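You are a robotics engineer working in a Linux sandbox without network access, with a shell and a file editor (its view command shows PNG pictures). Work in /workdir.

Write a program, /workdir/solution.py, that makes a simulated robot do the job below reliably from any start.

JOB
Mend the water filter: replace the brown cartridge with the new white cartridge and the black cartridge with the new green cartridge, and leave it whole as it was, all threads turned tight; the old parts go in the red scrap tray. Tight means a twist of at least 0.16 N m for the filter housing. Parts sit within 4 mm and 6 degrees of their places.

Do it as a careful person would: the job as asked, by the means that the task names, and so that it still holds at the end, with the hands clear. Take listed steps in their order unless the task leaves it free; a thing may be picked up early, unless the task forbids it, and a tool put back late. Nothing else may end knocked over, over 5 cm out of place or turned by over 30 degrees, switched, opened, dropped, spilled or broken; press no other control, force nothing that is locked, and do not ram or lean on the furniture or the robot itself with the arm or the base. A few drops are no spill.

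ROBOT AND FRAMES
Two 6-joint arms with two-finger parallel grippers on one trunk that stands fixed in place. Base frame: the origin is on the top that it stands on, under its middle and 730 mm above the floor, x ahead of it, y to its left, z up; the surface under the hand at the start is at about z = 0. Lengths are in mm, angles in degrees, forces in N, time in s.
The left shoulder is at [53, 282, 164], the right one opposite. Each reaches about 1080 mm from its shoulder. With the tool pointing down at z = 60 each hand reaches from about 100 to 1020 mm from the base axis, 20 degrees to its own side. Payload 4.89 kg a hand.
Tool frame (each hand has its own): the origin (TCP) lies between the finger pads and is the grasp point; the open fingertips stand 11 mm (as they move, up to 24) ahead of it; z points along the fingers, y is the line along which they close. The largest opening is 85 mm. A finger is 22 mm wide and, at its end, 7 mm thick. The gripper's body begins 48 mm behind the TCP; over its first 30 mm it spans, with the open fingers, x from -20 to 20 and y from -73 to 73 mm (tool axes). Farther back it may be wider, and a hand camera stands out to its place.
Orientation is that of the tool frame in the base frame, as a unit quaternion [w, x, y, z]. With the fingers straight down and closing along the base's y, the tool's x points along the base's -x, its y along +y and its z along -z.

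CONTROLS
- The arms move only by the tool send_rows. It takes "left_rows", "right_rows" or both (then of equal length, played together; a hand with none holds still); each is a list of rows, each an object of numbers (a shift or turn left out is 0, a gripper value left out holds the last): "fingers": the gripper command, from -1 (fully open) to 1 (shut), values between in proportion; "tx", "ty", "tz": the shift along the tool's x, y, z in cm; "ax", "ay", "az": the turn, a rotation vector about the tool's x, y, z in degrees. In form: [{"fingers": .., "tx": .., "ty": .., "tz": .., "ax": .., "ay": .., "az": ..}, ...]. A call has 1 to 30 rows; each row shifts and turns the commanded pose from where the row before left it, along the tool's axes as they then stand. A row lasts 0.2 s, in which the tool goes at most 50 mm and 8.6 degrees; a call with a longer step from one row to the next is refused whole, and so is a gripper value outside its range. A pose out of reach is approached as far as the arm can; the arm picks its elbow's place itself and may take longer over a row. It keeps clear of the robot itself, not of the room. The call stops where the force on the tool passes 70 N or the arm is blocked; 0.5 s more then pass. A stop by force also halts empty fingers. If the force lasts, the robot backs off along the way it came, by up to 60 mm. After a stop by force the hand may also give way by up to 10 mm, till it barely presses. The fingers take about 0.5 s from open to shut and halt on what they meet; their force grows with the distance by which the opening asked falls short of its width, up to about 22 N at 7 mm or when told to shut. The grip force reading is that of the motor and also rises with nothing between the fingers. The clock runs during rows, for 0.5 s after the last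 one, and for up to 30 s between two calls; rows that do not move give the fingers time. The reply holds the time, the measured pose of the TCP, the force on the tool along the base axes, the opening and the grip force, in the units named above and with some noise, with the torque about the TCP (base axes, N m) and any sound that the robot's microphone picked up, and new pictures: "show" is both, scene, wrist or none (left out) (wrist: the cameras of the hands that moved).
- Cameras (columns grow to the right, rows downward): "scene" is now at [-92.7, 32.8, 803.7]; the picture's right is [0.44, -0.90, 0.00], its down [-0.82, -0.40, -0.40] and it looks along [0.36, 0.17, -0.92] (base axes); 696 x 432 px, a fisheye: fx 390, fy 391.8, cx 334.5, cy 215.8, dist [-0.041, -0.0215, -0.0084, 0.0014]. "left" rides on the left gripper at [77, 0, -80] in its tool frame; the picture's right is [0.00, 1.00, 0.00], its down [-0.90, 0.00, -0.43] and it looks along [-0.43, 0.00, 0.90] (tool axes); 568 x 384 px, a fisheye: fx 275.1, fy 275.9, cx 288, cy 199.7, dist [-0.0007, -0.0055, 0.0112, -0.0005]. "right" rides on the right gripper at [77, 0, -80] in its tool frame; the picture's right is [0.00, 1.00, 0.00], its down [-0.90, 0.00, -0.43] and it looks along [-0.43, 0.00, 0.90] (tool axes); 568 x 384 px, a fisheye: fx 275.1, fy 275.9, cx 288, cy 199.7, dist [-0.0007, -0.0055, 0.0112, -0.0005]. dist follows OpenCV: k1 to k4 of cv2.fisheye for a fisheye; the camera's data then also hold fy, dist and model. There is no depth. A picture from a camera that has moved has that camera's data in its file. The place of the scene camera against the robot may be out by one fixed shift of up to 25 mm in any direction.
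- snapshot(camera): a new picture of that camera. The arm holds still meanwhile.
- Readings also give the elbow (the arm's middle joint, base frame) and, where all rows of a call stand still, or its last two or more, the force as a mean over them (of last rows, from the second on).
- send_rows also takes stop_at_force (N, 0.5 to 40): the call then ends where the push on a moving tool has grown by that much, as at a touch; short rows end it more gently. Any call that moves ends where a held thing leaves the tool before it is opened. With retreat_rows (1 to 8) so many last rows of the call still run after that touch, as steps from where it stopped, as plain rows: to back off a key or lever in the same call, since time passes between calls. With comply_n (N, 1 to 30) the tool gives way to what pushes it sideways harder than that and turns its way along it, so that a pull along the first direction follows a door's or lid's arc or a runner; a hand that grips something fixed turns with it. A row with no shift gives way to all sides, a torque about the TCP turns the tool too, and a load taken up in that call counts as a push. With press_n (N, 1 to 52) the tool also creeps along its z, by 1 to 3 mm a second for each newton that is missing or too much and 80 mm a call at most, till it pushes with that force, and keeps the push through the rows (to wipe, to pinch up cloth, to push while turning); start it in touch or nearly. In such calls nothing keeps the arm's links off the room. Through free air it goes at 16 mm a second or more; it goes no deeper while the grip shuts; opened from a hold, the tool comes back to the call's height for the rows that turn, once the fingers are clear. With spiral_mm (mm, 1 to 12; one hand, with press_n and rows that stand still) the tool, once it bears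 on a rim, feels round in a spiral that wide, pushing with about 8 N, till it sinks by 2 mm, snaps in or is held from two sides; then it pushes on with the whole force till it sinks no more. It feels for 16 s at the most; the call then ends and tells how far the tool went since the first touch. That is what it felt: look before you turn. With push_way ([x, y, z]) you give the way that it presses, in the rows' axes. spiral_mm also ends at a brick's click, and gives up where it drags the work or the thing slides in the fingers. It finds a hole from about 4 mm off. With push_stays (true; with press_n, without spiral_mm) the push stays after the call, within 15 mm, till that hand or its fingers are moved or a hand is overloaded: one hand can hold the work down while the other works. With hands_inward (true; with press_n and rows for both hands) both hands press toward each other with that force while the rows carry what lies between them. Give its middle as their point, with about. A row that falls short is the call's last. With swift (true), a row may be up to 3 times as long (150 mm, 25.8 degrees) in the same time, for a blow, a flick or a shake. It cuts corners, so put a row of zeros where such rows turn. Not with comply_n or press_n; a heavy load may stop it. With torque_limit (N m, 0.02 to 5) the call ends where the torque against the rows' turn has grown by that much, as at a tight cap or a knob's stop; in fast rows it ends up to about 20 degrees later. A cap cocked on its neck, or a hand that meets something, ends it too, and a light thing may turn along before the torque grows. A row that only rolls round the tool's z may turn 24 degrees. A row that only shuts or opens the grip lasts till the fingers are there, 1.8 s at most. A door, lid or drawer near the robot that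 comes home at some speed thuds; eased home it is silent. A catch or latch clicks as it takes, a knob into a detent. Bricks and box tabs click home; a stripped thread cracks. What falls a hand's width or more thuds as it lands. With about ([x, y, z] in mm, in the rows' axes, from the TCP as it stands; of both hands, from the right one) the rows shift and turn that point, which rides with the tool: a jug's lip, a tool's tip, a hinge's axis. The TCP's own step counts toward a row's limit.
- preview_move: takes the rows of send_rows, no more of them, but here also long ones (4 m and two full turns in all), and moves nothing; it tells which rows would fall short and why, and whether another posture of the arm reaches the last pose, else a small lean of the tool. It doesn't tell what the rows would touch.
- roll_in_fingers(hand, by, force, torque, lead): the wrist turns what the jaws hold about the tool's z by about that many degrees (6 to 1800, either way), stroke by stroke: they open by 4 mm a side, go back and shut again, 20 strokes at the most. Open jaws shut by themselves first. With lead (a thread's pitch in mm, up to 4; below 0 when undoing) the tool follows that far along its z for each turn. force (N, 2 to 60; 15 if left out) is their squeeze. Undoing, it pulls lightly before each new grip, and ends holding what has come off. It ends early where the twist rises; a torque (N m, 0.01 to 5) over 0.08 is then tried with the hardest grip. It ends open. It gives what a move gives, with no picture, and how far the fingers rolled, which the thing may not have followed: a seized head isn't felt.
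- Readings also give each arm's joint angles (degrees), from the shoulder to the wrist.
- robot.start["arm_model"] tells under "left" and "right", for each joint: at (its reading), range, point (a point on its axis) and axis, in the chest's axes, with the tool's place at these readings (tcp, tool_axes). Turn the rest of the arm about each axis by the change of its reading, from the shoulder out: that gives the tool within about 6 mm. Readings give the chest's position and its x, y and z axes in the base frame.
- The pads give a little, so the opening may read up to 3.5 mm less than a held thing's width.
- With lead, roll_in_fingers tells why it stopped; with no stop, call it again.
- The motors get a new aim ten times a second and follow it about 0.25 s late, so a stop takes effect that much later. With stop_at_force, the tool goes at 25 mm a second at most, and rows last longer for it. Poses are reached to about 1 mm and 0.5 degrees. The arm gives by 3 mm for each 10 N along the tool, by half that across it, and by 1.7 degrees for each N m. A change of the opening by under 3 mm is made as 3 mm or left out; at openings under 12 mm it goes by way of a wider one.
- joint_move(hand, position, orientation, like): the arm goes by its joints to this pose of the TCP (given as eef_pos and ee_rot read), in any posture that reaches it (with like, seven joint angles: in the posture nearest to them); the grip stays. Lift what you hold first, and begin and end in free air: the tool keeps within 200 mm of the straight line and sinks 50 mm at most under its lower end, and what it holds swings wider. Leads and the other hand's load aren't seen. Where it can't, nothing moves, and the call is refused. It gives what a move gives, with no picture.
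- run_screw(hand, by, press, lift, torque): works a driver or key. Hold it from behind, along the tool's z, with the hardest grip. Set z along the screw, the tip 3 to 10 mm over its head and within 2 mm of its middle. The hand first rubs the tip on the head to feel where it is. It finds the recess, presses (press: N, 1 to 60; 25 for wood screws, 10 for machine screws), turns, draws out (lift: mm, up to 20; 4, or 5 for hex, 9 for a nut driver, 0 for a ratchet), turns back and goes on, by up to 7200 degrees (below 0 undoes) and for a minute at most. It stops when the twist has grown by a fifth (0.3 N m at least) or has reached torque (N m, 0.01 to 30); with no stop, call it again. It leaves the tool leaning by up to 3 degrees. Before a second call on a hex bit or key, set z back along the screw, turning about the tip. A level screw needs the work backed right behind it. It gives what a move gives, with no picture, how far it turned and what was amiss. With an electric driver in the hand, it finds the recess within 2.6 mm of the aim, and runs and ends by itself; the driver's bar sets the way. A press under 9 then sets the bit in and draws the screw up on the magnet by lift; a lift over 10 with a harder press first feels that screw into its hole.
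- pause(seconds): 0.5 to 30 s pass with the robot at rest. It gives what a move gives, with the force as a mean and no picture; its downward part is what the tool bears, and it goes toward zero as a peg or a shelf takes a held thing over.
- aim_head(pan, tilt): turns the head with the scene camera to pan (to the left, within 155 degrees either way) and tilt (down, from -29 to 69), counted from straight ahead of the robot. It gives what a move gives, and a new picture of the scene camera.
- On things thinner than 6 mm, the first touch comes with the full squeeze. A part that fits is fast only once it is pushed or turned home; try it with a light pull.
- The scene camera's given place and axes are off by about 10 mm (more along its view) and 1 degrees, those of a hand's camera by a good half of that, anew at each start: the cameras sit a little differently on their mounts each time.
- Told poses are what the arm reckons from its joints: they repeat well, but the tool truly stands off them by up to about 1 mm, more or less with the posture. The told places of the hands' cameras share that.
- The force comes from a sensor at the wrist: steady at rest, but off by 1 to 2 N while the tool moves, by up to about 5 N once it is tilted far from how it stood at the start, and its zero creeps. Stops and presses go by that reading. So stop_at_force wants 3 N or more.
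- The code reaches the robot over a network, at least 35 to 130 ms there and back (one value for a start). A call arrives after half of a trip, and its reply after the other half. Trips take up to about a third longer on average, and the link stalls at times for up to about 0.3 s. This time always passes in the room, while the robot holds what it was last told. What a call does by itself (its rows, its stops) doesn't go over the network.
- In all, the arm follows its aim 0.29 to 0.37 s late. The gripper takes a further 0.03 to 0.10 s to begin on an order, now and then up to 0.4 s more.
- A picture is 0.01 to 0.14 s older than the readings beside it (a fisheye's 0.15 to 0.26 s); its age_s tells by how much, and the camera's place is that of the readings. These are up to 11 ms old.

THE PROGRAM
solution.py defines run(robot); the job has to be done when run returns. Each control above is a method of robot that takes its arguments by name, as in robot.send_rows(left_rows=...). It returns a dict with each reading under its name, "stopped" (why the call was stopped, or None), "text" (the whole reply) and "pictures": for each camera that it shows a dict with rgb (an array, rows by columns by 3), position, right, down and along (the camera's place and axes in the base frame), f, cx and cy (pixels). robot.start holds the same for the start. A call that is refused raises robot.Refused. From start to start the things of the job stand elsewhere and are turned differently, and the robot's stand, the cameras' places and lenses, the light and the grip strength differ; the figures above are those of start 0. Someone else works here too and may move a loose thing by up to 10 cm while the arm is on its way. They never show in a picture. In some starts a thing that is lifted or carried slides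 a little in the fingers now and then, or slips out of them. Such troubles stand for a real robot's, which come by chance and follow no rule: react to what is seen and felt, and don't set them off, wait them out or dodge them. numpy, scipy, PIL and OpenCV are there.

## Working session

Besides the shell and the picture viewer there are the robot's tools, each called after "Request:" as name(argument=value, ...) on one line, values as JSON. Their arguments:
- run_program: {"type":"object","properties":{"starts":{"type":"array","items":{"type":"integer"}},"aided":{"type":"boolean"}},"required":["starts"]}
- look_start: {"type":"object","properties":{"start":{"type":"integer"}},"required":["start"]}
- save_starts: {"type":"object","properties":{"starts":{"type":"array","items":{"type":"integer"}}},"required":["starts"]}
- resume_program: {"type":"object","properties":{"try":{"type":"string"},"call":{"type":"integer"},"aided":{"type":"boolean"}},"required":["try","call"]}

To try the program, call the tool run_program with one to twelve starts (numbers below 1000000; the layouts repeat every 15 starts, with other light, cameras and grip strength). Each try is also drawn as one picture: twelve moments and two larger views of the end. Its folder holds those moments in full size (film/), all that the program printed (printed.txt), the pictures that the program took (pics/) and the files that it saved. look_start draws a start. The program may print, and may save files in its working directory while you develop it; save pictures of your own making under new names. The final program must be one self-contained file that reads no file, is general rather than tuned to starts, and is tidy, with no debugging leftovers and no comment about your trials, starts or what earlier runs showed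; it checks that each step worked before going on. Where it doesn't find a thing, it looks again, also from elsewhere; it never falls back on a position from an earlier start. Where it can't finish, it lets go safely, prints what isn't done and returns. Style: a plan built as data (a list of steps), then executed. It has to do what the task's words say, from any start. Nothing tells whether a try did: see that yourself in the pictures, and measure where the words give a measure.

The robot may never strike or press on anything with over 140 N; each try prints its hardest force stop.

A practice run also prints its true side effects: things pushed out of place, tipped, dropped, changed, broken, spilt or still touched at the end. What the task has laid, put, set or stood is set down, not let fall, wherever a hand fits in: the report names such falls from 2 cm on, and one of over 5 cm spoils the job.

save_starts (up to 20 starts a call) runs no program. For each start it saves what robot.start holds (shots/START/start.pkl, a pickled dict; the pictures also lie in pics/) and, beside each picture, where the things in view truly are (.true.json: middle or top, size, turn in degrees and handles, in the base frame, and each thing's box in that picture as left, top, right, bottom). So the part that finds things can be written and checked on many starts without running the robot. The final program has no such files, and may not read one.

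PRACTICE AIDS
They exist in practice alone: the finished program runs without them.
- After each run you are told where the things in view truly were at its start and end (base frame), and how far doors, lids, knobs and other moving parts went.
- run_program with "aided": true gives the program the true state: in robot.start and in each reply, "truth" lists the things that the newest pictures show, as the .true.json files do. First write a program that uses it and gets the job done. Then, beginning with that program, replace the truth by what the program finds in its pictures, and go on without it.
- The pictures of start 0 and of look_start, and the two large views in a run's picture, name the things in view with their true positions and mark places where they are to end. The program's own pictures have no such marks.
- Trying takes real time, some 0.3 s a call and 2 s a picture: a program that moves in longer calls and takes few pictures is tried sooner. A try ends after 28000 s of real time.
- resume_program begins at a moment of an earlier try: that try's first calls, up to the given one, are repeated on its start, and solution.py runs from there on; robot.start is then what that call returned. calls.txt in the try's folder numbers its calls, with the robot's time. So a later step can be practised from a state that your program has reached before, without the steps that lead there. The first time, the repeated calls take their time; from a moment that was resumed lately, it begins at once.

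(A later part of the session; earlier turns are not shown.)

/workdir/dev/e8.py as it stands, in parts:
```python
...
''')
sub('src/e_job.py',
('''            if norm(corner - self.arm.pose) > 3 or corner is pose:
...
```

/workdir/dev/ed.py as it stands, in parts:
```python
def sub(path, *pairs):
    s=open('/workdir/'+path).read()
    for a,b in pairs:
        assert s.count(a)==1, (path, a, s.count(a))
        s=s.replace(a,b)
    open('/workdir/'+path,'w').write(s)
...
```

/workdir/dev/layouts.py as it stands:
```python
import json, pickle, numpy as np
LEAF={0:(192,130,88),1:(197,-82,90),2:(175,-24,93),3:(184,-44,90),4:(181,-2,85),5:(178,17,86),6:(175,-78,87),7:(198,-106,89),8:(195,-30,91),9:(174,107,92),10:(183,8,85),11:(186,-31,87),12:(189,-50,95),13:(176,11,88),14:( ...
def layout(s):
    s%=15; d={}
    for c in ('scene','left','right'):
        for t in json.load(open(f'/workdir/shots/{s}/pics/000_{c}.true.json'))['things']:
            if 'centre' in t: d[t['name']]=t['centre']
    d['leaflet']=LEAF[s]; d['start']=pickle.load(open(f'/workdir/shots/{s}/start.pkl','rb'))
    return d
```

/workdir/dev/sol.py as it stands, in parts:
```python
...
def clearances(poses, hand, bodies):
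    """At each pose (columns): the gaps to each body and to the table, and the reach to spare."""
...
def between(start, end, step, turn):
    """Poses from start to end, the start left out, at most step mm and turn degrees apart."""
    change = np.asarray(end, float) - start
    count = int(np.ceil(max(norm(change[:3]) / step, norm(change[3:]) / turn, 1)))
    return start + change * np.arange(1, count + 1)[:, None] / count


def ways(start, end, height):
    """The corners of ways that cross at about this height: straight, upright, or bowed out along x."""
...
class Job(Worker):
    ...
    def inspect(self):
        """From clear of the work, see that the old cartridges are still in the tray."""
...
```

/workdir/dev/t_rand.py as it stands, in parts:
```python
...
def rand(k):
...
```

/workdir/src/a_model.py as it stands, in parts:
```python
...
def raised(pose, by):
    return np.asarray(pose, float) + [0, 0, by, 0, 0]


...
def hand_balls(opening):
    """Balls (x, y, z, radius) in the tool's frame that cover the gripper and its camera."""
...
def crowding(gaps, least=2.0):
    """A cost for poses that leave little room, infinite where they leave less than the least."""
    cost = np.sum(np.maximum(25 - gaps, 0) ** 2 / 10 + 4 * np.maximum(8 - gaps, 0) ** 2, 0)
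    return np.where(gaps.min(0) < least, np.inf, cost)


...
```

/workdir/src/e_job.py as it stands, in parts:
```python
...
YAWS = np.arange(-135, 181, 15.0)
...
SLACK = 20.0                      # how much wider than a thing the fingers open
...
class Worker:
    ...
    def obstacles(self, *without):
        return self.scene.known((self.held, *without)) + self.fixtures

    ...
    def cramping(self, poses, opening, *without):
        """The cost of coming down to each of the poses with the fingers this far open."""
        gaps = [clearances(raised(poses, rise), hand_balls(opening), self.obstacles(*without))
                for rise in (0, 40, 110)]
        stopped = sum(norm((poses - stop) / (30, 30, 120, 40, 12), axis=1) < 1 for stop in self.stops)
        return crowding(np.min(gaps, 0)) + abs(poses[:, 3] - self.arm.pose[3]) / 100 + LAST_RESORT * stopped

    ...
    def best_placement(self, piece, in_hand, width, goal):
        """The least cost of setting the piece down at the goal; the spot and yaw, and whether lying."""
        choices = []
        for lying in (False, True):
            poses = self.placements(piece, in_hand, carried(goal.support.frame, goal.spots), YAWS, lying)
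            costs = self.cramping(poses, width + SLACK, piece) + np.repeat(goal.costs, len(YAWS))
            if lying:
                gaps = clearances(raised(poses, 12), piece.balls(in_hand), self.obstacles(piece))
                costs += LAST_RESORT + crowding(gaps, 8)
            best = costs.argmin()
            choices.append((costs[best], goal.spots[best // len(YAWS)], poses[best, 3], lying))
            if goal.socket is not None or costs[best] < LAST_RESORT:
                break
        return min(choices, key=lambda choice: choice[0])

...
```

```bash
cd /workdir; cat src/b_vision.py; cat dev/t_way.py; cat dev/t_rand.py; cat dev/build.sh
```

```text
# ---------------------------------------------------------------------------------------------
# Seeing
# ---------------------------------------------------------------------------------------------

# The mixes of red, green and blue in which a tint stands out; its hue, saturation and brightness.
TINTS = {
    "blue": ([(-0.5, -0.5, 1.0)], (190, 250), (0.22, 1.0), (25, 256)),
    "green": ([(-0.5, 1.0, -0.5)], (95, 175), (0.3, 1.0), (25, 256)),
    "red": ([(1.0, -0.5, -0.5)], (-25, 20), (0.45, 1.0), (35, 256)),
    "brown": ([(0.0, 1.0, -1.0)], (15, 60), (0.2, 1.0), (45, 256)),
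    "white": ([(0.3, 0.4, 0.3)], (0, 360), (0.0, 0.33), (95, 256)),
    "grey": ([(0.0, 0.0, 1.0)], (0, 360), (0.0, 0.4), (55, 256)),
    "black": ([(-1.0, 0.45, 0.0), (0.0, 0.0, -0.55)], (0, 360), (0.0, 1.0), (0, 125)),
    "dark": ([(-0.3, -0.4, -0.3)], (0, 360), (0.0, 1.0), (0, 190)),
}
FIELD_OF_VIEW = np.radians(58)    # from the camera's axis
CONTRAST = 15.0                   # the step in a tint's mix that makes a plain edge
MOUNT_SPREAD = (7, 7, 14, 0.7, 0.7, 0.7, 0.5)


class View:
    """A picture of the hand's camera.

    The mount, shared by all views, corrects the camera's told place: a shift, a turn, and the
    pixels by which edges appear farther out than they are.
    """

    def __init__(self, picture, hand, mount):
        self.lens, self.hand, self.mount = picture, hand, mount
        self.told = rigid(picture["position"])
        axes = np.array([picture["right"], picture["down"], picture["along"]]).T
        self.told[:3, :3] = Rotation.from_matrix(axes).as_matrix()
        self.rgb = cv2.GaussianBlur(np.float32(picture["rgb"]), (0, 0), 0.7)
        self.layers = {}

    @property
    def frame(self):
        return self.told @ rigid(self.mount[:3], self.mount[3:6])

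    @property
    def eye(self):
        return self.frame[:3, 3]

    def layer(self, tint):
        """Two pictures in one: how strong the tint's weakest mix is, and whether the colour fits it."""
        if tint not in self.layers:
            mixes, hues, saturations, values = TINTS[tint]
            hue, saturation, value = cv2.split(cv2.cvtColor(self.rgb, cv2.COLOR_RGB2HSV))
            fits = (((hue - hues[0]) % 360 <= hues[1] - hues[0])
                    & (saturations[0] <= saturation) & (saturation <= saturations[1])
                    & (values[0] <= value) & (value <= values[1]))
            self.layers[tint] = np.dstack([(self.rgb @ np.float32(mixes).T).min(-1), np.float32(fits)])
        return self.layers[tint]

    def read(self, layer, points):
        """The layer's values where the points appear, and which of them are in the picture."""
        x, y, z = np.moveaxis(carried(inv(self.frame), points), -1, 0)
        off_axis = np.hypot(x, y) + 1e-9
        angle = np.arctan2(off_axis, z)
        scale = angle * np.polyval([*self.lens["dist"][::-1], 1], angle ** 2) / off_axis
        columns = self.lens["cx"] + self.lens["f"] * scale * x
        rows = self.lens["cy"] + self.lens["fy"] * scale * y
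        height, width = layer.shape[:2]
        inside = ((angle < FIELD_OF_VIEW) & (columns > 2) & (columns < width - 3)
                  & (rows > 2) & (rows < height - 3))
        values = [map_coordinates(plane, [rows, columns], order=1) for plane in cv2.split(layer)]
        return np.array(values), inside

    def hidden(self, points, bodies, tints=None):
        """Which points lie behind one of the bodies, or, with their tints, merge with one."""
        eye = self.eye
        covered = np.zeros(len(points), bool)
        for body in bodies:
            for part, back in body.solids():
                run = part.hit(carried(back, eye), (points - eye) @ back[:3, :3].T)
                alike = tints is not None and (tints == part.tint) | (tints == part.blends)
                covered |= run < np.where(alike, np.inf, 0.99)
        return covered


class Outline:
    """The points of a body's silhouette that a view should show, and the edges found near them."""

    def __init__(self, view, body, others, reach):
        self.view = view
        eye, focus = view.eye, view.lens["f"]
        spacing = max(2.5, 3 * norm(body.middle - eye) / focus)
        found = []
        for part in body.tinted():
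            frame = body.frame @ part.frame
            points, outwards, shown = part.outline(carried(inv(frame), [eye]),
                                                   max(spacing, part.half.max() / 20))
            points, outwards = carried(frame, points[shown]), outwards[shown] @ frame[:3, :3].T
            apart = np.unique(np.round(unit(points - eye) * focus / 3), return_index=True, axis=0)[1]
            points, outwards = points[apart], outwards[apart]
            pixels = outwards * norm(points - eye, axis=1, keepdims=True) / focus
            found.append((points, pixels, *self.find_edges(part.tint, points, pixels, reach),
                          np.full(len(points), part.tint)))
        points, pixels, offsets, inside, tints = map(np.concatenate, zip(*found))
        bare = ~view.hidden(points + 2 * pixels, [body], tints)
        clear = (bare & inside & ~view.hidden(points + 2 * pixels, [view.hand] + others, tints)
                 & ~view.hidden(points - 2 * pixels, [view.hand] + others))
        self.expected, self.share_in_view = int(clear.sum()), clear.sum() / max(bare.sum(), 1)
        camera = inv(view.frame)
        ways = unit(pixels @ camera[:2, :3].T)
        self.due = ways[clear].T @ ways[clear] + np.eye(2)
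        clear &= np.isfinite(offsets)
        self.ways = ways[clear]
        self.points = carried(inv(body.frame), points[clear])
        self.edges = carried(camera, (points + offsets[:, None] * pixels)[clear])
        self.slopes = (pixels / np.sum(pixels ** 2, 1, keepdims=True))[clear] @ camera[:3, :3].T

    def find_edges(self, tint, points, pixels, reach):
        """How many pixels out from each point the tint ends: NaN where it does not within reach."""
        places = np.arange(-reach - 3, reach + 1.1, 0.5)
        lines = points[:, None] + places[:, None] * pixels[:, None]
        (mix, fits), inside = self.view.read(self.view.layer(tint), lines)
        fall = mix[:, 3:-2] - mix[:, 5:]
        before, here, after = fall[:, :-2], fall[:, 1:-1], fall[:, 2:]
        places = places[5:-2]
        peaks = (here >= before) & (here > after) & (here > 3) & (np.maximum(fits[:, :-7], fits[:, 2:-5]) > 0.5)
        strength = np.where(peaks & inside[:, 7:], here * (1 - 0.6 * (places / (reach + 1)) ** 2), 0)
        best = np.arange(len(points)), strength.argmax(1)
        bend = np.minimum(before[best] - 2 * here[best] + after[best], -1e-6)
        offsets = places[best[1]] + 0.25 * (before[best] - after[best]) / bend
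        return np.where(strength[best] > 0, offsets, np.nan), inside[:, len(places) // 2 + 6]

    def misfit(self, frame):
        """For the body at this frame: its points, the pixels per mm there, and their errors."""
        camera = self.view.frame
        points, slopes = carried(frame, self.points), self.slopes @ camera[:3, :3].T
        errors = np.sum((points - carried(camera, self.edges)) * slopes, 1) + self.view.mount[6]
        return points, slopes, errors

    def matches(self, frame):
        """Which points of the silhouette the picture bears out."""
        return abs(self.misfit(frame)[2]) < 1.3

    def support(self, frame):
        return self.matches(frame).sum() / (self.expected + 5)

    def evidence(self, frame):
        """Points that are borne out, less half of those that are not."""
        return 1.5 * self.matches(frame).sum() - 0.5 * self.expected

    def support_all_round(self, frame):
        """A stricter measure, which two long edges alone or a mostly hidden body can't meet."""
        ways = self.ways[self.matches(frame)]
        weakest = np.linalg.eigvals(inv(self.due) @ ways.T @ ways).real.min()
        return min(weakest + 0.1, self.support(frame) * self.share_in_view)


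def adjust(body, outlines, spreads, tolerance, mount_spreads=(0,) * 7, axes=np.eye(3)):
    """Move the body, and the camera on its mount, till the outlines lie on their edges.

    The spreads tell how far it may plausibly shift along the axes and turn about them.
    """
    spreads = np.r_[spreads, mount_spreads]
    total = np.zeros(13)
    for _ in range(6):
        pivot = body.middle
        rows, errors = [], []
        for outline in outlines:
            points, slopes, error = outline.misfit(body.frame)
            camera = outline.view.frame
            rows.append(np.c_[slopes @ axes, np.radians(np.cross(points - pivot, slopes)) @ axes,
                              -slopes @ camera[:3, :3],
                              -np.radians(np.cross(points - camera[:3, 3], slopes)) @ camera[:3, :3],
                              np.ones(len(points))] * spreads)
            errors.append(error)
        rows, errors = np.vstack(rows), np.concatenate(errors)
        weighted = rows.T / (1 + (errors / tolerance) ** 2) / (2 * tolerance) ** 2
        step = -np.linalg.solve(weighted @ rows + np.eye(13), weighted @ errors + total)
        total += step
        step *= spreads
        body.frame = rigid(pivot + axes @ step[:3], axes @ step[3:6]) @ rigid(-pivot) @ body.frame
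        outlines[0].view.mount += step[6:]


def fit(view, body, others, spreads, reaches=(10, 6, 4, 2.5), axes=np.eye(3)):
    """Draw the body onto the edges near it; returns its last outline."""
    for reach in reaches:
        outline = Outline(view, body, others, reach)
        adjust(body, [outline], spreads, reach / 4, axes=axes)
    return outline


def likely_frames(view, body, frames, margin, count=5):
    """Those of the frames at which the body's silhouette best parts its tints from the rest."""
    def placed(points):
        return points @ frames[:, :3, :3].transpose(0, 2, 1) + frames[:, None, :3, 3]

    parts = sorted(body.tinted(), key=lambda part: -part.half.prod())
    fitting = 0
    for part in (part for part in parts if part.tint != "dark"):
        (_, fits), inside = view.read(view.layer(part.tint), placed(part.probes()))
        fitting = fitting + np.sum(fits * inside, 1) / (inside.sum(1) + 0.5)
    frames = frames[fitting >= 0.45 * fitting.max(initial=0.1)]
    gains, weights = np.zeros(len(frames)), np.full(len(frames), 5)
    for part in parts:
        eyes = np.einsum("nji,nj->ni", frames[:, :3, :3], view.eye - frames[:, :3, 3])
        points, outwards, shown = part.outline(carried(inv(part.frame), eyes), 3 * margin)
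        layer = view.layer(part.tint)
        (inner, fits), _ = view.read(layer, placed(carried(part.frame, points - margin * outwards)))
        (outer, _), inside = view.read(layer, placed(carried(part.frame, points + margin * outwards)))
        gains = gains + np.sum(np.tanh((inner - outer) / CONTRAST) * fits * (shown & inside), 1)
        weights = weights + np.sum(shown, 1)
        order = np.argsort(-gains / weights)[:3000]
        frames, gains, weights = frames[order], gains[order], weights[order]
    frames, best = frames[gains / weights > 0.1], []
    while len(frames) and len(best) < count:
        best.append(frames[0])
        middles = placed([body.centre])[:, 0]
        frames = frames[(norm(middles - middles[0], axis=1) > 5 * margin)
                        | (np.sum(frames[:, :3, :3] * frames[0, :3, :3], (1, 2)) < 2.5)]
    return best
from t_rand import *
import sol
_r=sol.route
def r(start,end,hand,bodies,lowest):
    c=_r(start,end,hand,bodies,lowest)
    if c is None:
        names=[b.name for b in bodies]+['table','reach']; g=clearances([start,end],hand,bodies)
        sys.stderr.write(f'no way {start.round()} -> {end.round()} '+str({n:x.round().tolist() for n,x in zip(names,g) if x.min()<8})+'\n')
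    return c
sol.route=r
for k in map(int,sys.argv[1:]): rand(k)
"""ideal kinematic runs with jitter, and (odd seeds) a piece that falls over somewhere"""
from t_sim import *
def rand(k):
    rng=np.random.default_rng(k); d=layout(k); J=lambda s,n=2: rng.uniform(-s,s,n)
    for n in ('white','green'): d[n+' cartridge']=np.array(d[n+' cartridge'][:2])+J(4)
    d['leaflet']=np.array(d['leaflet'])+np.r_[J(6),J(1.5,1)]
    j=Sim(d); sc=j.scene
    for t in (sc.board,sc.filter,sc.tray): sc.move(t,rigid((*J(3),0))@t.frame@rigid(turn=(0,0,J(1,1)[0])))
    j.arm.rebase=lambda: setattr(j.arm,'pose',j.arm.pose+np.r_[J(1,3),J(0.4,1),J(0.3,1)])
    fall=rng.integers(2,11) if k%2 else -1; note=''
    lift=j.lift
    def mlift(p):
        nonlocal fall,note
        lift(p)
        if j.n!=fall: return
        fall=-1; base=j.arm.pose[:2]
        for _ in range(200):
            a=rng.uniform(0,7); q=base+J(110); ax=heading(np.array(a)); z=sc.ground(np.array([[*q,0]]))[0]
            p.frame=along(np.r_[q,z+p.radius]-ax*p.length/2,ax); B=p.balls(p.frame); P=B[:,:3]
            if z<20 and all((o.distance(P)-B[:,3]).min()>-1.5 for o in sc.known([p])): break
        note=f'{p.name} lies at {q.round()} {np.degrees(a):.0f}'
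        j.held=None; j.arm.pose=raised(j.arm.pose,10); raise Setback('slipped')
    j.lift=mlift
    t=time.process_time(); res='ok'; out=io.StringIO()
    with contextlib.redirect_stdout(out):
        for j.n,(j.title,step,*a) in enumerate(PLAN):
            try: getattr(j,step.__name__)(*a)
            except (Unfinished,Setback) as e: res=f'FAIL {j.title[:30]}: {e}'; break
    print(k,k%15,res,note,[p if isinstance(p,int) else p[:2] for p in j.pushes] or '','high %.0f'%j.arm.high,{k:(v[0],v[1][:18]) for k,v in j.arm.gaps.items() if v[0]<4},[l[14:40] for l in out.getvalue().split('\n') if l and 'slipped' not in l][:2] or '','%.0fs'%(time.process_time()-t),flush=True)
if __name__=='__main__':
    for k in range(*map(int,sys.argv[1:])): rand(k)
#!/bin/sh
# usage: dev/build.sh [debug files...]
cd /workdir && cat src/*.py > dev/sol.py && cat dev/sol.py "$@" > solution.py && python3 -m py_compile solution.py && wc -l solution.py
```

```bash
cd /workdir; cat src/c_scene.py; cat dev/t_sim.py
```

```text
# ---------------------------------------------------------------------------------------------
# What is known of the table
# ---------------------------------------------------------------------------------------------

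RESTING = (12, 12, 0, 0, 0, 4)    # how a thing that rests may differ from where it is thought to be
ROUGHLY = (12, 12, 8, 1, 1, 4)    # and how it may seem to, before the camera is calibrated
SEATED = (3, 3, 4, 0, 0, 0)       # and how one on a socket may
FALLEN = (12, 12, 3, 3, 3, 4)     # and one that has fallen over, perhaps onto something
SLIDING = (5, 1, 5, 0.5, 5, 0.5)  # and how a held thing may, along and about the tool's axes
GRIPPED = (0.7, 0.7, 0.7, 0.3, 0.3, 0.3)    # or one that has not slid
BORNE_OUT = 0.5                   # the share of its silhouette that shows a thing to be there
ENOUGH = 25                       # points of a silhouette that must be in view to tell


# Where a piece may be stood: on what, at which spots of it and at what cost, and on which socket.
Goal = collections.namedtuple("Goal", "support spots costs socket")


def grid(xs, ys, step, turns):
    """Frames on a grid between these limits, with each of the turns (rotation matrices)."""
    places = np.stack(np.meshgrid(np.arange(*xs, step), np.arange(*ys, step)), -1).reshape(-1, 2)
    frames = np.tile(np.eye(4), (len(turns), len(places), 1, 1))
    frames[:, :, :3, :3] = np.array(turns)[:, None]
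    frames[:, :, :2, 3] = places
    return frames.reshape(-1, 4, 4)


def yaws(limit, step):
    return [rigid(turn=yaw * UP)[:3, :3] for yaw in np.arange(-limit, limit + 1, step)]


def gap_to(bodies, points):
    return np.min([body.distance(points) for body in bodies], 0)


class Scene:
    """The things and their places, kept up to date from the pictures."""

    def __init__(self):
        self.mount, self.spreads = np.zeros(7), ROUGHLY
        self.board, self.leaflet, self.tray, self.filter = board(), leaflet(), tray(), filter_base()
        self.housings = [housing(f"housing {k + 1}") for k in range(len(SOCKETS))]
        self.cartridges = {}
        for socket, piece in enumerate(self.housings):
            piece.socket = socket

    @property
    def pieces(self):
        return self.housings + list(self.cartridges.values())

    def known(self, without=()):
        things = [self.board, self.leaflet, self.tray, self.filter] + self.pieces
        return [thing for thing in things if thing.frame is not None and thing not in without]

    def seated(self):
        return [piece for piece in self.pieces if piece.socket is not None]

    def loose(self, *without):
        return [piece for piece in self.pieces if piece.socket is None and piece not in without]

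    def socket_frame(self, socket, rise=0.0):
        return rigid((0, SOCKETS[socket], DECK + rise))

    def seat(self, piece, socket, rise=0.0):
        piece.socket, piece.rise = socket, rise
        piece.frame, piece.lost = self.filter.frame @ self.socket_frame(socket, rise), False

    def seat_rise(self, piece):
        """How far over the deck the piece's foot rests when it is put on a socket."""
        return THREAD if piece in self.housings else 0.0

    def notice_socket(self, piece):
        foot = carried(inv(self.filter.frame), piece.at(0, 0, 0))
        near = [k for k, y in enumerate(SOCKETS) if np.hypot(foot[0], foot[1] - y) < 6]
        piece.socket = near[0] if near and piece.lean < 6 else None
        piece.rise = foot[2] - DECK

    def move(self, thing, frame):
        thing.frame, thing.lost = frame, False
        for piece in self.seated() if thing is self.filter else ():
            self.seat(piece, piece.socket, piece.rise)

    def stand_in(self, thing):
        """A copy of the thing to try places with, the filter's with its housings; and all else."""
        body, members = copy.copy(thing), [thing]
        if thing is self.filter:
            for socket, piece in enumerate(self.housings):
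                if piece.socket is None:
                    body.parts = body.parts + [seal(socket)]
                else:
                    members.append(piece)
                    body.parts = body.parts + [part.moved(self.socket_frame(socket, piece.rise))
                                               for part in piece.parts]
        return body, self.known(members)

    def leeway(self, body):
        return FALLEN if isinstance(body, Piece) and body.fallen else self.spreads

    def ground(self, places):
        """The height of what lies under each place."""
        heights = np.zeros(len(places))
        for thing, top in zip((self.board, self.tray, self.filter), BOARD_TOP + np.r_[0, TRAY_FLOOR, DECK]):
            if thing.frame is not None:
                heights[thing.distance(np.c_[places[:, :2], np.full(len(places), top - 0.5)]) < 0] = top
        return heights

    def socket_frames(self, piece):
        """For each socket that is free for the piece, the frames at which it may sit on it."""
        rivals = self.housings if piece in self.housings else self.pieces
        taken = {rival.socket for rival in rivals if rival is not piece}
        rises = np.linspace(0, THREAD if piece in self.housings else SPIGOT, 3)
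        for socket in set(range(len(SOCKETS))) - taken:
            yield self.filter.frame @ [self.socket_frame(socket, rise) for rise in rises]

    def loose_frames(self, view, piece):
        """The frames in view at which the piece may stand; then lie; then lean on something."""
        others, two_ended = self.known([piece]), piece in self.housings
        for lean in (0, 90, 65, 42) + ((115, 138) if two_ended else ()):
            sweep = 1 if lean == 0 else 180 if lean == 90 and not two_ended else 360
            turns = np.array([rigid(turn=yaw * UP) @ rigid(turn=(0, lean, 0)) for yaw in range(0, sweep, 15)])
            frames = grid((230, 760), (-650, 650), 10 if lean == 90 else 6, [np.eye(3)])
            middles = frames[:, :3, 3]
            middles[:, 2] = self.ground(middles) + piece.depth(turns[0, :3, 2])
            free = gap_to(others, middles) > piece.radius - 4
            frames = (frames[free & ~view.hidden(middles, [view.hand] + others), None] @ turns).reshape(-1, 4, 4)
            if lean % 90:
                upward = frames[:, :3, 2] * np.sign(90 - lean)
                gaps = [gap_to(others, frames[:, :3, 3] + k * piece.length * upward) for k in (0.15, 0.4)]
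                frames = frames[abs(np.min(gaps, 0) - piece.radius) < 8]
            yield frames @ rigid((0, 0, -piece.length / 2))

    def search(self, view, thing):
        """Look for the thing all over the view; tells whether it was found."""
        if thing is self.board:
            return self.try_frames(view, thing, grid((380, 580), (-200, 200), 12, yaws(20, 2)), 12)
        if thing is self.leaflet:
            frames = grid((100, 300), (-320, 320), 12, yaws(21, 3))
            return self.try_frames(view, thing, frames, 12, all_round=True)
        if not isinstance(thing, Piece):
            frames = grid((330, 630), (-500, 520), 10, yaws(40, 5) if thing is self.filter else yaws(90, 10))
            return self.try_frames(view, thing, rigid(BOARD_TOP * UP) @ frames, 8)
        found = (any(self.try_frames(view, thing, frames, 6, SEATED) for frames in self.socket_frames(thing))
                 or any(self.try_frames(view, thing, frames, 6, all_round=True)
                        for frames in self.loose_frames(view, thing)))
        if found:
            self.notice_socket(thing)
        return found

    def try_frames(self, view, thing, frames, margin, spreads=None, all_round=False):
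        """Fit the thing at the likeliest of the frames; it takes the best that is borne out."""
        body, others = self.stand_in(thing)
        found = []
        for body.frame in likely_frames(view, body, frames, margin):
            outline = fit(view, body, others, spreads or self.leeway(body))
            support = (outline.support_all_round if all_round else outline.support)(body.frame)
            if outline.expected >= ENOUGH and support > BORNE_OUT:
                found.append((outline.matches(body.frame).sum(), body.frame))
        if found:
            self.move(thing, max(found, key=lambda pair: pair[0])[1])
        return bool(found)

    def in_view(self, view, thing, share=0.0):
        """Whether enough of the thing's silhouette should show to tell where it is."""
        outline = Outline(view, *self.stand_in(thing), 1)
        return outline.expected >= ENOUGH and outline.share_in_view >= share

    def track(self, view, thing, dead_band=0.0):
        """Tells whether the thing is there; refines its place if it shows so many pixels off."""
        body, others = self.stand_in(thing)
        outline = fit(view, body, others, self.leeway(body))
        if outline.expected < ENOUGH or outline.support(body.frame) < BORNE_OUT:
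            return False
        if np.percentile(abs(outline.misfit(thing.frame)[2]), 90) >= dead_band:
            self.move(thing, body.frame)
        return True

    def calibrate(self, views):
        """Find the camera's true place on the hand from views of the filter from several sides."""
        body, others = self.stand_in(self.filter)
        outlines = []
        for view in views:
            near = self.filter.frame @ grid((-36, 37), (-36, 37), 4, [np.eye(3)])
            for body.frame in likely_frames(view, body, near, 5, count=1):
                outlines.append(fit(view, body, others, ROUGHLY, (10, 6, 3)))
        x, y, _ = self.filter.middle
        body.frame = rigid((x, y, BOARD_TOP), UP * bearing(self.filter.frame[:3, 0]))
        for tolerance in (8, 2, 1, 0.6):
            adjust(body, outlines, RESTING, tolerance, MOUNT_SPREAD)
            outlines = [Outline(view, body, others, 3) for view in views] if tolerance < 8 else outlines
        self.move(self.filter, body.frame)
        self.spreads = RESTING
        return min(outline.support(body.frame) for outline in outlines) > BORNE_OUT

    def colours_inside(self, views):
        """For each housing, the colour of its cartridge where the glass reflects little."""
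        colours = []
        for piece in self.housings:
            core = carried(piece.frame, list(itertools.product((-7, 0, 7), (-7, 0, 7), range(30, 91, 6))))
            screens = self.known([piece]) + [Body("cap", piece.tinted(), piece.frame)]
            samples = []
            for view in views:
                rgb, inside = view.read(view.rgb, core)
                slanted = unit(view.eye - core)[:, 2] < np.cos(np.radians(28))
                samples.append(rgb.T[inside & slanted & ~view.hidden(core, [view.hand] + screens)])
            colours.append(np.median(np.vstack(samples), 0))
        return np.array(colours)

    def missing(self):
        return [thing for thing in [self.filter, self.leaflet, self.tray, self.board] + self.pieces
                if thing.lost]

    def review(self, view, held):
        """Follow up whatever the view shows to have been moved."""
        for thing in [self.filter, self.tray, self.leaflet] + self.loose(held):
            if not thing.lost and self.in_view(view, thing, 0.35) and not self.track(view, thing, 5):
                self.search(view, thing)

    def confirm(self, view, piece, least=BORNE_OUT):
        """Measure the piece by itself; it counts as lost if less of it is borne out than the least."""
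        if piece.socket is not None:
            self.track(view, self.filter)
        body, others = self.stand_in(piece)
        outline = fit(view, body, others, self.leeway(body) if piece.socket is None else SEATED)
        if outline.support(body.frame) >= BORNE_OUT:
            self.move(piece, body.frame)
            self.notice_socket(piece)
        elif outline.expected >= ENOUGH and outline.support(body.frame) < least:
            piece.lose()
        return not piece.lost

    def track_held(self, view, piece, tool):
        """Follow the piece if it has plainly slid down or swung between the fingers."""
        body, others = self.stand_in(piece)
        pivot, axes = tool[:3, 3], tool[:3, :3]
        still = fit(view, body, others, GRIPPED, (4, 2.5), axes)
        if still.support(body.frame) > 0.75:
            return
        best, frame = still.evidence(body.frame) + 12, piece.frame
        for drop, swing in itertools.product(range(-8, 33, 8), (0, -10, 10)):
            body.frame = rigid(pivot, swing * axes[:, 1]) @ rigid(-pivot - drop * UP) @ piece.frame
            slid = fit(view, body, others, SLIDING, (14, 7, 4, 2.5), axes)
            if slid.support(body.frame) > 0.6 and slid.evidence(body.frame) > best:
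                best, frame = slid.evidence(body.frame), body.frame
        self.move(piece, frame)

    def is_at(self, piece, goal):
        if goal.socket is not None:
            return piece.socket == goal.socket and piece.rise < self.seat_rise(piece) + 6
        return self.is_scrapped(piece) if goal.support is self.tray else piece.lean < 6 and piece.socket is None

    def is_scrapped(self, piece):
        x, y, _ = carried(inv(self.tray.frame), piece.middle)
        return abs(x) < TRAY_HALF[0] - 15 and abs(y) < TRAY_HALF[1] - 15

    def sheathed(self, piece, socket):
        """How far the piece must rise from the socket to come clear of what is inside it."""
        if socket is None:
            return 0
        return CARTRIDGE_LENGTH - THREAD if piece in self.housings else SPIGOT

    def free_spots(self, piece, support, half, height, away_from=None):
        """A goal made of the spots on the support that leave the piece and the arm the most room."""
        reach = np.array(half) - piece.radius - 14
        xs, ys = (np.linspace(-limit, limit, 1 + int(2 * limit / 25)) for limit in reach)
        spots = np.array(list(itertools.product(xs, ys, [height])))
        places = carried(support.frame, spots)
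        others = self.known([piece, support, self.board])
        gaps = np.min([gap_to(others, places + UP * z) for z in (20, 60, 110)], 0) - piece.radius
        edge = (reach - abs(spots[:, :2])).min(1)
        costs = (np.maximum(70 - gaps, 0) ** 2 / 60 + np.maximum(25 - edge, 0) / 5
                 + norm((places - piece.middle)[:, :2], axis=1) / 25)
        if support is self.board:
            from_above = np.c_[places + UP * piece.length, np.zeros((len(places), 2))]
            costs += np.maximum(20 - clearances(from_above, hand_balls(0), [self.leaflet]).min(0), 0) ** 2
        if away_from is not None:
            costs += np.maximum(200 - norm(places - away_from.middle, axis=1), 0)
        best = [k for k in np.argsort(costs) if gaps[k] > 10][:24]
        if not best:
            raise Unfinished(f"there is no free spot for the {piece.name}")
        return Goal(support, spots[best], costs[best], None)

    def on_board(self, piece, away_from=None):
        return self.free_spots(piece, self.board, np.array(BOARD_HALF) - 20, BOARD_TOP, away_from)

    def in_tray(self, piece):
        return self.free_spots(piece, self.tray, TRAY_HALF, TRAY_FLOOR)

    def on_socket(self, piece, socket):
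        spot = (0, SOCKETS[socket], DECK + self.seat_rise(piece))
        return Goal(self.filter, np.array([spot]), np.zeros(1), socket)
"""ideal kinematic run of the plan: planner failures, least gaps, carrying heights"""
from vis import *
import sol, io, contextlib
from layouts import layout
class Fake(Arm):
    def __init__(s,job,d): s.job=job; s.pose=np.r_[d['start']['right_eef_pos'],0,0]; s.w=85.; s.gaps={}; s.high=0
    frame=property(lambda s: tool_frame(s.pose)); opening=property(lambda s:s.w)
    def open(s,w): s.w=min(w,85)
    def shut(s): s.w=0
    def rest(s,**o): pass
    def rebase(s): pass
    def settle(s,p,pt=None): s.move(p)
    def raise_left(s): return Body("left hand", [Slab((-110, -80, -20), (60, 160, 400))], rigid((437,286,630)))
    def move(s,pose,step=30,turn=7.5,**o):
        touch=step==1 and o.get('stop_at_force')==TOUCH
        if touch: pose=raised(pose,7)
        if s.job.going or (step==6 and s.job.held is None):
            P=between(s.pose,pose,8,6); B=s.job.obstacles(*([s.job.target] if not s.job.going else [])); g=clearances(P,s.job.balls(),B).min(1)
            if True:
                for b,x in zip([b.name for b in B]+['table','reach'],g):
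                    if x<s.gaps.get(b,(99,))[0]: s.gaps[b]=(round(x),s.job.title)
            if s.job.held is not None and s.job.held not in s.job.scene.housings: s.high=max(s.high,(tool_frame(pose)@s.job.in_hand)[2,3])
        s.pose=np.array(pose,float); return not touch
class Sim(Job):
    def __init__(s,d):
        s.scene=sc=Scene(); s.fixtures=[]; s.stops=[]; s.held=s.in_hand=s.width=s.target=None; s.leaflet_shift=0; s.pushing=False; s.pushes=[]
        s.arm=Fake(s,d); s.d=d; ym=d['black cartridge'][1]
        for t,f in ((sc.board,(475,ym+20,0)),(sc.filter,(475,ym,12)),(sc.tray,(475,ym+335,12))): sc.move(t,rigid(f))
        sc.move(sc.leaflet,rigid((*d['leaflet'][:2],0),(0,0,d['leaflet'][2]-90)))
        s.sockets={'brown':0,'black':1}
        for o,n in SWAPS:
            sc.cartridges[o],sc.cartridges[n]=cartridge(o),cartridge(n); sc.seat(sc.cartridges[o],s.sockets[o]); sc.move(sc.cartridges[n],rigid((*d[n+' cartridge'][:2],12)))
        sc.confirm=sc.track=sc.in_view=lambda *a: True
    going=False
    def travel(s,p):
        s.going=True
        try: Job.travel(s,p)
        finally: s.going=False
    def view(s): pass
    look=view
    def find(s,*t):
        for x in t: x.lost=False
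    def grip(s,p,w): s.arm.shut=lambda: setattr(s.arm,'w',w); Job.grip(s,p,w); del s.arm.shut
    def approach(s,p,*a): s.target=p; Job.approach(s,p,*a)
    def slide_leaflet(s,by): s.pushing=True; s.pushes.append((round(by),s.title[8:13],[h.middle[:2].round().tolist() for h in s.scene.housings if h.socket is None]) if by>0 else round(by)); Job.slide_leaflet(s,by); s.pushing=False
    def pulls_free(s): return True
    def survey(s):
        for p in s.poses_around(s.scene.filter): s.travel(p)
    def tighten(s,c):
        p=s.housing_of(c); s.reach_knob(p,STROKE[1]); s.grip(p,KNOB_WIDTH); s.stroke(p,-280,12); s.release(); s.scene.seat(p,p.socket); s.back_off()
def one(k,rng=None):
    d=layout(k); ym=d['black cartridge'][1]
    if rng is not None:
        for n,o in (('white','green'),('green','white')):
            while True:
                a=rng.uniform(0,7); q=np.array(d[n+' cartridge'][:2])+rng.uniform(30,100)*np.array([np.cos(a),np.sin(a)])
                if 345<q[0]<615 and q[1]>ym-390 and (abs(q[0]-475)>85 or q[1]<ym-200) and norm(q-d[o+' cartridge'][:2])>55: break
            d[n+' cartridge']=q.round()
    j=Sim(d); t=time.process_time(); res='ok'; out=io.StringIO()
    with contextlib.redirect_stdout(out):
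        for j.title,step,*a in PLAN:
            try: getattr(j,step.__name__)(*a)
            except (Unfinished,Setback) as e: res=f'FAIL {j.title}: {e}'; break
    print(k,res,d['white cartridge'][:2],d['green cartridge'][:2],j.pushes,'high %.0f'%j.arm.high,{k:(v[0],v[1][:18]) for k,v in j.arm.gaps.items() if v[0]<12 and not k.startswith('housing') or v[0]<6},out.getvalue().count('again') or '','%.0fs'%(time.process_time()-t),flush=True)
if __name__=='__main__':
    for k in map(int,sys.argv[1:]): one(k,np.random.default_rng(k) if k>=15 else None)
```

```bash
cd /workdir/dev; ./build.sh >/dev/null; time python3 t_way.py 47 59 83 89 2>&1 | cut -c1-220
```

```text
no way [ 580. -160.   68.  -14.    0.] -> [ 364. -329.  122. -105.   90.] {}
no way [ 580. -160.   96.  -14.    0.] -> [ 557. -231.  122.  -75.   90.] {}
no way [ 580. -160.  124.  -14.    0.] -> [ 532. -255.  122.  -60.   90.] {}
no way [ 580. -160.  152.  -14.    0.] -> [ 560. -254.  122.  -45.   90.] {'leaflet': [26.0, 6.0]}
no way [ 580. -160.  180.  -14.    0.] -> [ 532. -205.  122.  -60.   90.] {'leaflet': [29.0, 5.0]}
47 2 FAIL fit the white cartridge: there is no clear way for the hand white cartridge lies at [ 613. -169.] 166  high 92 {} ['there is no clear way for ', 'there is no clear way for '] 14s
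no way [ 476. -268.   75.  167.    0.] -> [ 384. -346.  137. -105.   90.] {'white cartridge': [1.0, 92.0]}
no way [ 476. -268.  103.  167.    0.] -> [ 410. -370.  137. -120.   90.] {'white cartridge': [0.0, 119.0]}
no way [ 476. -268.  131.  167.    0.] -> [ 384. -346.  137. -105.   90.] {'white cartridge': [6.0, 92.0]}
59 14 FAIL unscrew the housing of the bro: the housing 1 does not stand where it was put housing 1 lies at [ 442. -260.] 347  high 0 {} ['there is no clear way for ', 'there is no clear way for '] 11s
no way [ 484. -329.   69.   92.    0.] -> [ 406. -362.  120. -105.   90.] {}
no way [ 484. -329.   97.   92.    0.] -> [ 434. -388.  120. -105.   90.] {}
no way [ 484. -329.  125.   92.    0.] -> [ 378. -337.  120. -105.   90.] {}
no way [ 484. -329.  153.   92.    0.] -> [ 517. -311.  120.  -60.   90.] {}
no way [ 484. -329.  181.   92.    0.] -> [ 489. -362.  120.  -45.   90.] {}
83 8 FAIL put the housing over the green: there is no clear way for the hand housing 2 lies at [ 483. -312.] 272  high 97 {} ['there is no clear way for ', 'there is no clear way for '] 35s
no way [ 542. -313.   75.  135.    0.] -> [ 402. -368.  103. -105.   90.] {}
no way [ 542. -313.  103.  135.    0.] -> [ 429. -393.  103. -105.   90.] {}
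no way [ 542. -313.  131.  135.    0.] -> [ 374. -342.  103. -105.   90.] {}
no way [ 542. -313.  159.  135.    0.] -> [ 402. -317.  103. -105.   90.] {}
89 14 FAIL put the housing over the white: there is no clear way for the hand housing 1 lies at [ 590. -315.] 282  high 97 {} ['the housing 1 does not sta', 'there is no clear way for '] 93s
real	2m35.777s
user	2m31.534s
sys	0m2.302s
```

```bash
cd /workdir/dev; cat > t_way2.py <<'E'
from t_rand import *
import sol
_r=sol.route
class Done(BaseException): pass
def r(start,end,hand,bodies,lowest):
    c=_r(start,end,hand,bodies,lowest)
    if c is None:
        names=[b.name for b in bodies]+['table','reach']
        sys.stderr.write(f'no way {start.round()} -> {end.round()}\n')
        for height in (140,200,260,320,380):
          for n,corners in enumerate(list(ways(start,end,height))[:2]):
            poses = np.vstack(corners[:1] + [between(a, b, 12, 8) for a, b in zip(corners, corners[1:])])
            g=clearances(poses,hand,bodies)
            sys.stderr.write(f'  {height} {n} '+str({nm:(round(x.min()),poses[x.argmin()].round().tolist()) for nm,x in zip(names,g) if x.min()<2})+'\n')
        raise Done
    return c
sol.route=r
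for k in map(int,sys.argv[1:]):
    try: rand(k)
    except Done: pass
E
python3 t_way2.py 47 83 89 2>&1 | cut -c1-220
```

```text
no way [ 580. -160.   68.  -14.    0.] -> [ 364. -329.  122. -105.   90.]
  140 0 {'leaflet': (-2, [420.0, -285.0, 140.0, -81.0, 67.0]), 'green cartridge': (-29, [448.0, -263.0, 140.0, -70.0, 55.0])}
  140 1 {'leaflet': (-10, [364.0, -329.0, 140.0, -105.0, 45.0])}
  200 0 {'leaflet': (-2, [420.0, -285.0, 200.0, -81.0, 67.0])}
  200 1 {'leaflet': (-15, [364.0, -329.0, 200.0, -105.0, 45.0])}
  260 0 {'leaflet': (-2, [420.0, -285.0, 260.0, -81.0, 67.0])}
  260 1 {'leaflet': (-16, [364.0, -329.0, 260.0, -105.0, 45.0])}
  320 0 {'leaflet': (-2, [420.0, -285.0, 320.0, -81.0, 67.0])}
  320 1 {'leaflet': (-16, [364.0, -329.0, 320.0, -105.0, 45.0])}
  380 0 {'leaflet': (-2, [420.0, -285.0, 380.0, -81.0, 67.0])}
  380 1 {'leaflet': (-15, [364.0, -329.0, 380.0, -105.0, 45.0])}
no way [ 484. -329.   69.   92.    0.] -> [ 406. -362.  120. -105.   90.]
  140 0 {'leaflet': (-3, [440.0, -348.0, 140.0, -20.0, 51.0])}
  140 1 {'leaflet': (-3, [406.0, -362.0, 140.0, -105.0, 37.0])}
  200 0 {'leaflet': (-2, [440.0, -348.0, 200.0, -20.0, 51.0])}
  200 1 {'leaflet': (-6, [406.0, -362.0, 200.0, -105.0, 45.0])}
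  260 0 {'leaflet': (-2, [437.0, -349.0, 260.0, -28.0, 55.0])}
  260 1 {'leaflet': (-8, [406.0, -362.0, 260.0, -105.0, 45.0])}
  320 0 {'leaflet': (-2, [437.0, -349.0, 320.0, -28.0, 55.0])}
  320 1 {'leaflet': (-9, [406.0, -362.0, 320.0, -105.0, 45.0])}
  380 0 {'leaflet': (-2, [437.0, -349.0, 380.0, -28.0, 55.0])}
  380 1 {'leaflet': (-9, [406.0, -362.0, 380.0, -105.0, 45.0])}
no way [ 542. -313.   75.  135.    0.] -> [ 402. -368.  103. -105.   90.]
  140 0 {'leaflet': (-11, [461.0, -344.0, 140.0, -3.0, 52.0])}
  140 1 {'leaflet': (-8, [402.0, -368.0, 140.0, -105.0, 37.0])}
  200 0 {'leaflet': (-9, [457.0, -346.0, 200.0, -10.0, 55.0])}
  200 1 {'leaflet': (-11, [402.0, -368.0, 200.0, -105.0, 45.0])}
  260 0 {'leaflet': (-8, [453.0, -348.0, 260.0, -18.0, 57.0])}
  260 1 {'leaflet': (-13, [402.0, -368.0, 260.0, -105.0, 45.0])}
  320 0 {'leaflet': (-7, [448.0, -349.0, 320.0, -25.0, 60.0])}
  320 1 {'leaflet': (-13, [402.0, -368.0, 320.0, -105.0, 45.0])}
  380 0 {'leaflet': (-7, [448.0, -349.0, 380.0, -25.0, 60.0])}
  380 1 {'leaflet': (-13, [402.0, -368.0, 380.0, -105.0, 45.0])}
```

```bash
cd /workdir; python3 - <<'E'
import sys; sys.path.insert(0,'dev')
from ed import *
import inspect, ed
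print(inspect.getsource(ed))
E
```

```text
def sub(path, *pairs):
    s=open('/workdir/'+path).read()
    for a,b in pairs:
        assert s.count(a)==1, (path, a, s.count(a))
        s=s.replace(a,b)
    open('/workdir/'+path,'w').write(s)
def cut(path, a, b, new):
    s=open('/workdir/'+path).read()
    assert s.count(a)==1, (path, a, s.count(a))
    i=s.index(a); j=s.index(b,i+1) if b else len(s)
    open('/workdir/'+path,'w').write(s[:i]+new+s[j:])
```

```bash
cd /workdir; python3 - <<'E'
import sys; sys.path.insert(0,'dev')
from ed import *
sub('src/e_job.py',("""            costs = self.cramping(poses, width + SLACK, piece) + np.repeat(goal.costs, len(YAWS))
            if lying:
""","""            costs = self.cramping(poses, width + SLACK, piece) + np.repeat(goal.costs, len(YAWS))
            if abs(poses[0, 4]) > 35:
                half_tilted = raised(poses, 110) * (1, 1, 1, 1, 0.5)
                costs += crowding(clearances(half_tilted, hand_balls(width), self.obstacles(piece)), 6)
            if lying:
"""))
E
cd dev; ./build.sh > /dev/null; (python3 t_way.py 47 83 2>&1 | cut -c1-220) & (cd /workdir/dev; sleep 1; python3 t_way.py 59 89 2>&1 | cut -c1-220); wait
```

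```text
47 2 ok white cartridge lies at [ 613. -169.] 166  high 99 {}  21s
83 8 ok housing 2 lies at [ 483. -312.] 272  high 97 {'housing 2': (0, 'put the housing ov')}  38s
59 14 ok housing 1 lies at [ 442. -260.] 347 [(60, 'green'), -60] high 97 {'housing 1': (1, 'put the brown cart'), 'white cartridge': (0, 'unscrew the housin')} ['the housing 1 does not sta'] 34s
89 14 ok housing 1 lies at [ 590. -315.] 282 [(40, 'green'), -40] high 97 {} ['the housing 1 does not sta', 'the housing 1 does not sta'] 116s
```

```bash
cd /workdir/dev; (timeout 560 python3 t_rand.py 1 50 2 > /tmp/r1.txt 2>&1 &) ; timeout 560 python3 t_sim.py 0 1 2 3 4 5 6 7 8 9 10 11 12 13 14 2>&1 | cut -c1-200; sleep 200; cut -c1-200 /tmp/r1.txt
```

```text
0 ok [592.0, -331.0] [461.0, -173.0] [] high 97 {'scrap tray': (9, 'put the black cart')}  5s
1 ok [510.0, -181.0] [445.0, -237.0] [] high 97 {'scrap tray': (9, 'put the black cart')}  5s
2 ok [609.0, -250.0] [460.0, -279.0] [] high 97 {'scrap tray': (9, 'put the black cart')}  5s
3 ok [616.0, -319.0] [380.0, -140.0] [(60, 'white', [[406.0, -311.0]]), -60] high 124 {'scrap tray': (9, 'put the black cart')}  5s
4 ok [424.0, -292.0] [607.0, -252.0] [] high 97 {'scrap tray': (9, 'put the black cart')}  5s
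5 ok [593.0, -82.0] [485.0, -206.0] [] high 124 {'leaflet': (10, 'put the black cart'), 'scrap tray': (9, 'put the black cart')}  6s
6 ok [516.0, -449.0] [612.0, -255.0] [(80, 'white', [[378.0, -285.0]]), -80] high 97 {'leaflet': (9, 'fit the white cart'), 'scrap tray': (9, 'put the black cart')}  4s
7 ok [532.0, -321.0] [432.0, -267.0] [] high 140 {'scrap tray': (9, 'put the black cart')}  5s
8 ok [579.0, -297.0] [571.0, -33.0] [] high 97 {'scrap tray': (9, 'put the black cart')}  5s
9 ok [534.0, -398.0] [573.0, -114.0] [] high 97 {'scrap tray': (9, 'put the black cart')}  5s
10 ok [435.0, -245.0] [438.0, -183.0] [] high 124 {'leaflet': (11, 'put the black cart'), 'scrap tray': (9, 'put the black cart')}  6s
11 ok [608.0, -323.0] [462.0, -192.0] [(40, 'white', [[406.0, -287.0]]), -40] high 97 {'scrap tray': (9, 'put the black cart')}  6s
12 ok [514.0, -208.0] [379.0, 93.0] [] high 144 {'scrap tray': (9, 'put the black cart')}  6s
13 ok [501.0, -241.0] [591.0, -228.0] [] high 124 {'scrap tray': (9, 'put the black cart')}  6s
14 ok [386.0, -202.0] [606.0, -414.0] [(40, 'green', [[406.0, -311.0]]), -40] high 97 {'scrap tray': (9, 'put the black cart')}  6s
1 1 ok housing 2 lies at [ 607. -139.] 51 [(80, 'housi'), -80] high 97 {}  20s
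3 3 ok green cartridge lies at [ 374. -155.] 132 [(60, 'white'), -60] high 124 {}  9s
5 5 ok brown cartridge lies at [ 378. -166.] 179  high 99 {}  51s
7 7 ok   high 124 {}  5s
9 9 ok housing 2 lies at [ 566. -351.] 167  high 97 {}  9s
11 11 ok white cartridge lies at [ 574. -271.] 250 [(40, 'white'), -40] high 112 {}  13s
13 13 ok green cartridge lies at [ 622. -283.] 354  high 124 {}  10s
15 0 ok white cartridge lies at [ 522. -230.] 151  high 106 {}  66s
17 2 ok housing 2 lies at [368. -46.] 108 [(40, 'white'), -40] high 97 {}  12s
19 4 ok green cartridge lies at [ 699. -279.] 337  high 112 {}  17s
21 6 ok green cartridge lies at [ 677. -239.] 288 [(80, 'white'), -80] high 112 {}  9s
23 8 ok brown cartridge lies at [ 573. -159.] 254  high 159 {}  41s
25 10 ok   high 124 {}  9s
```

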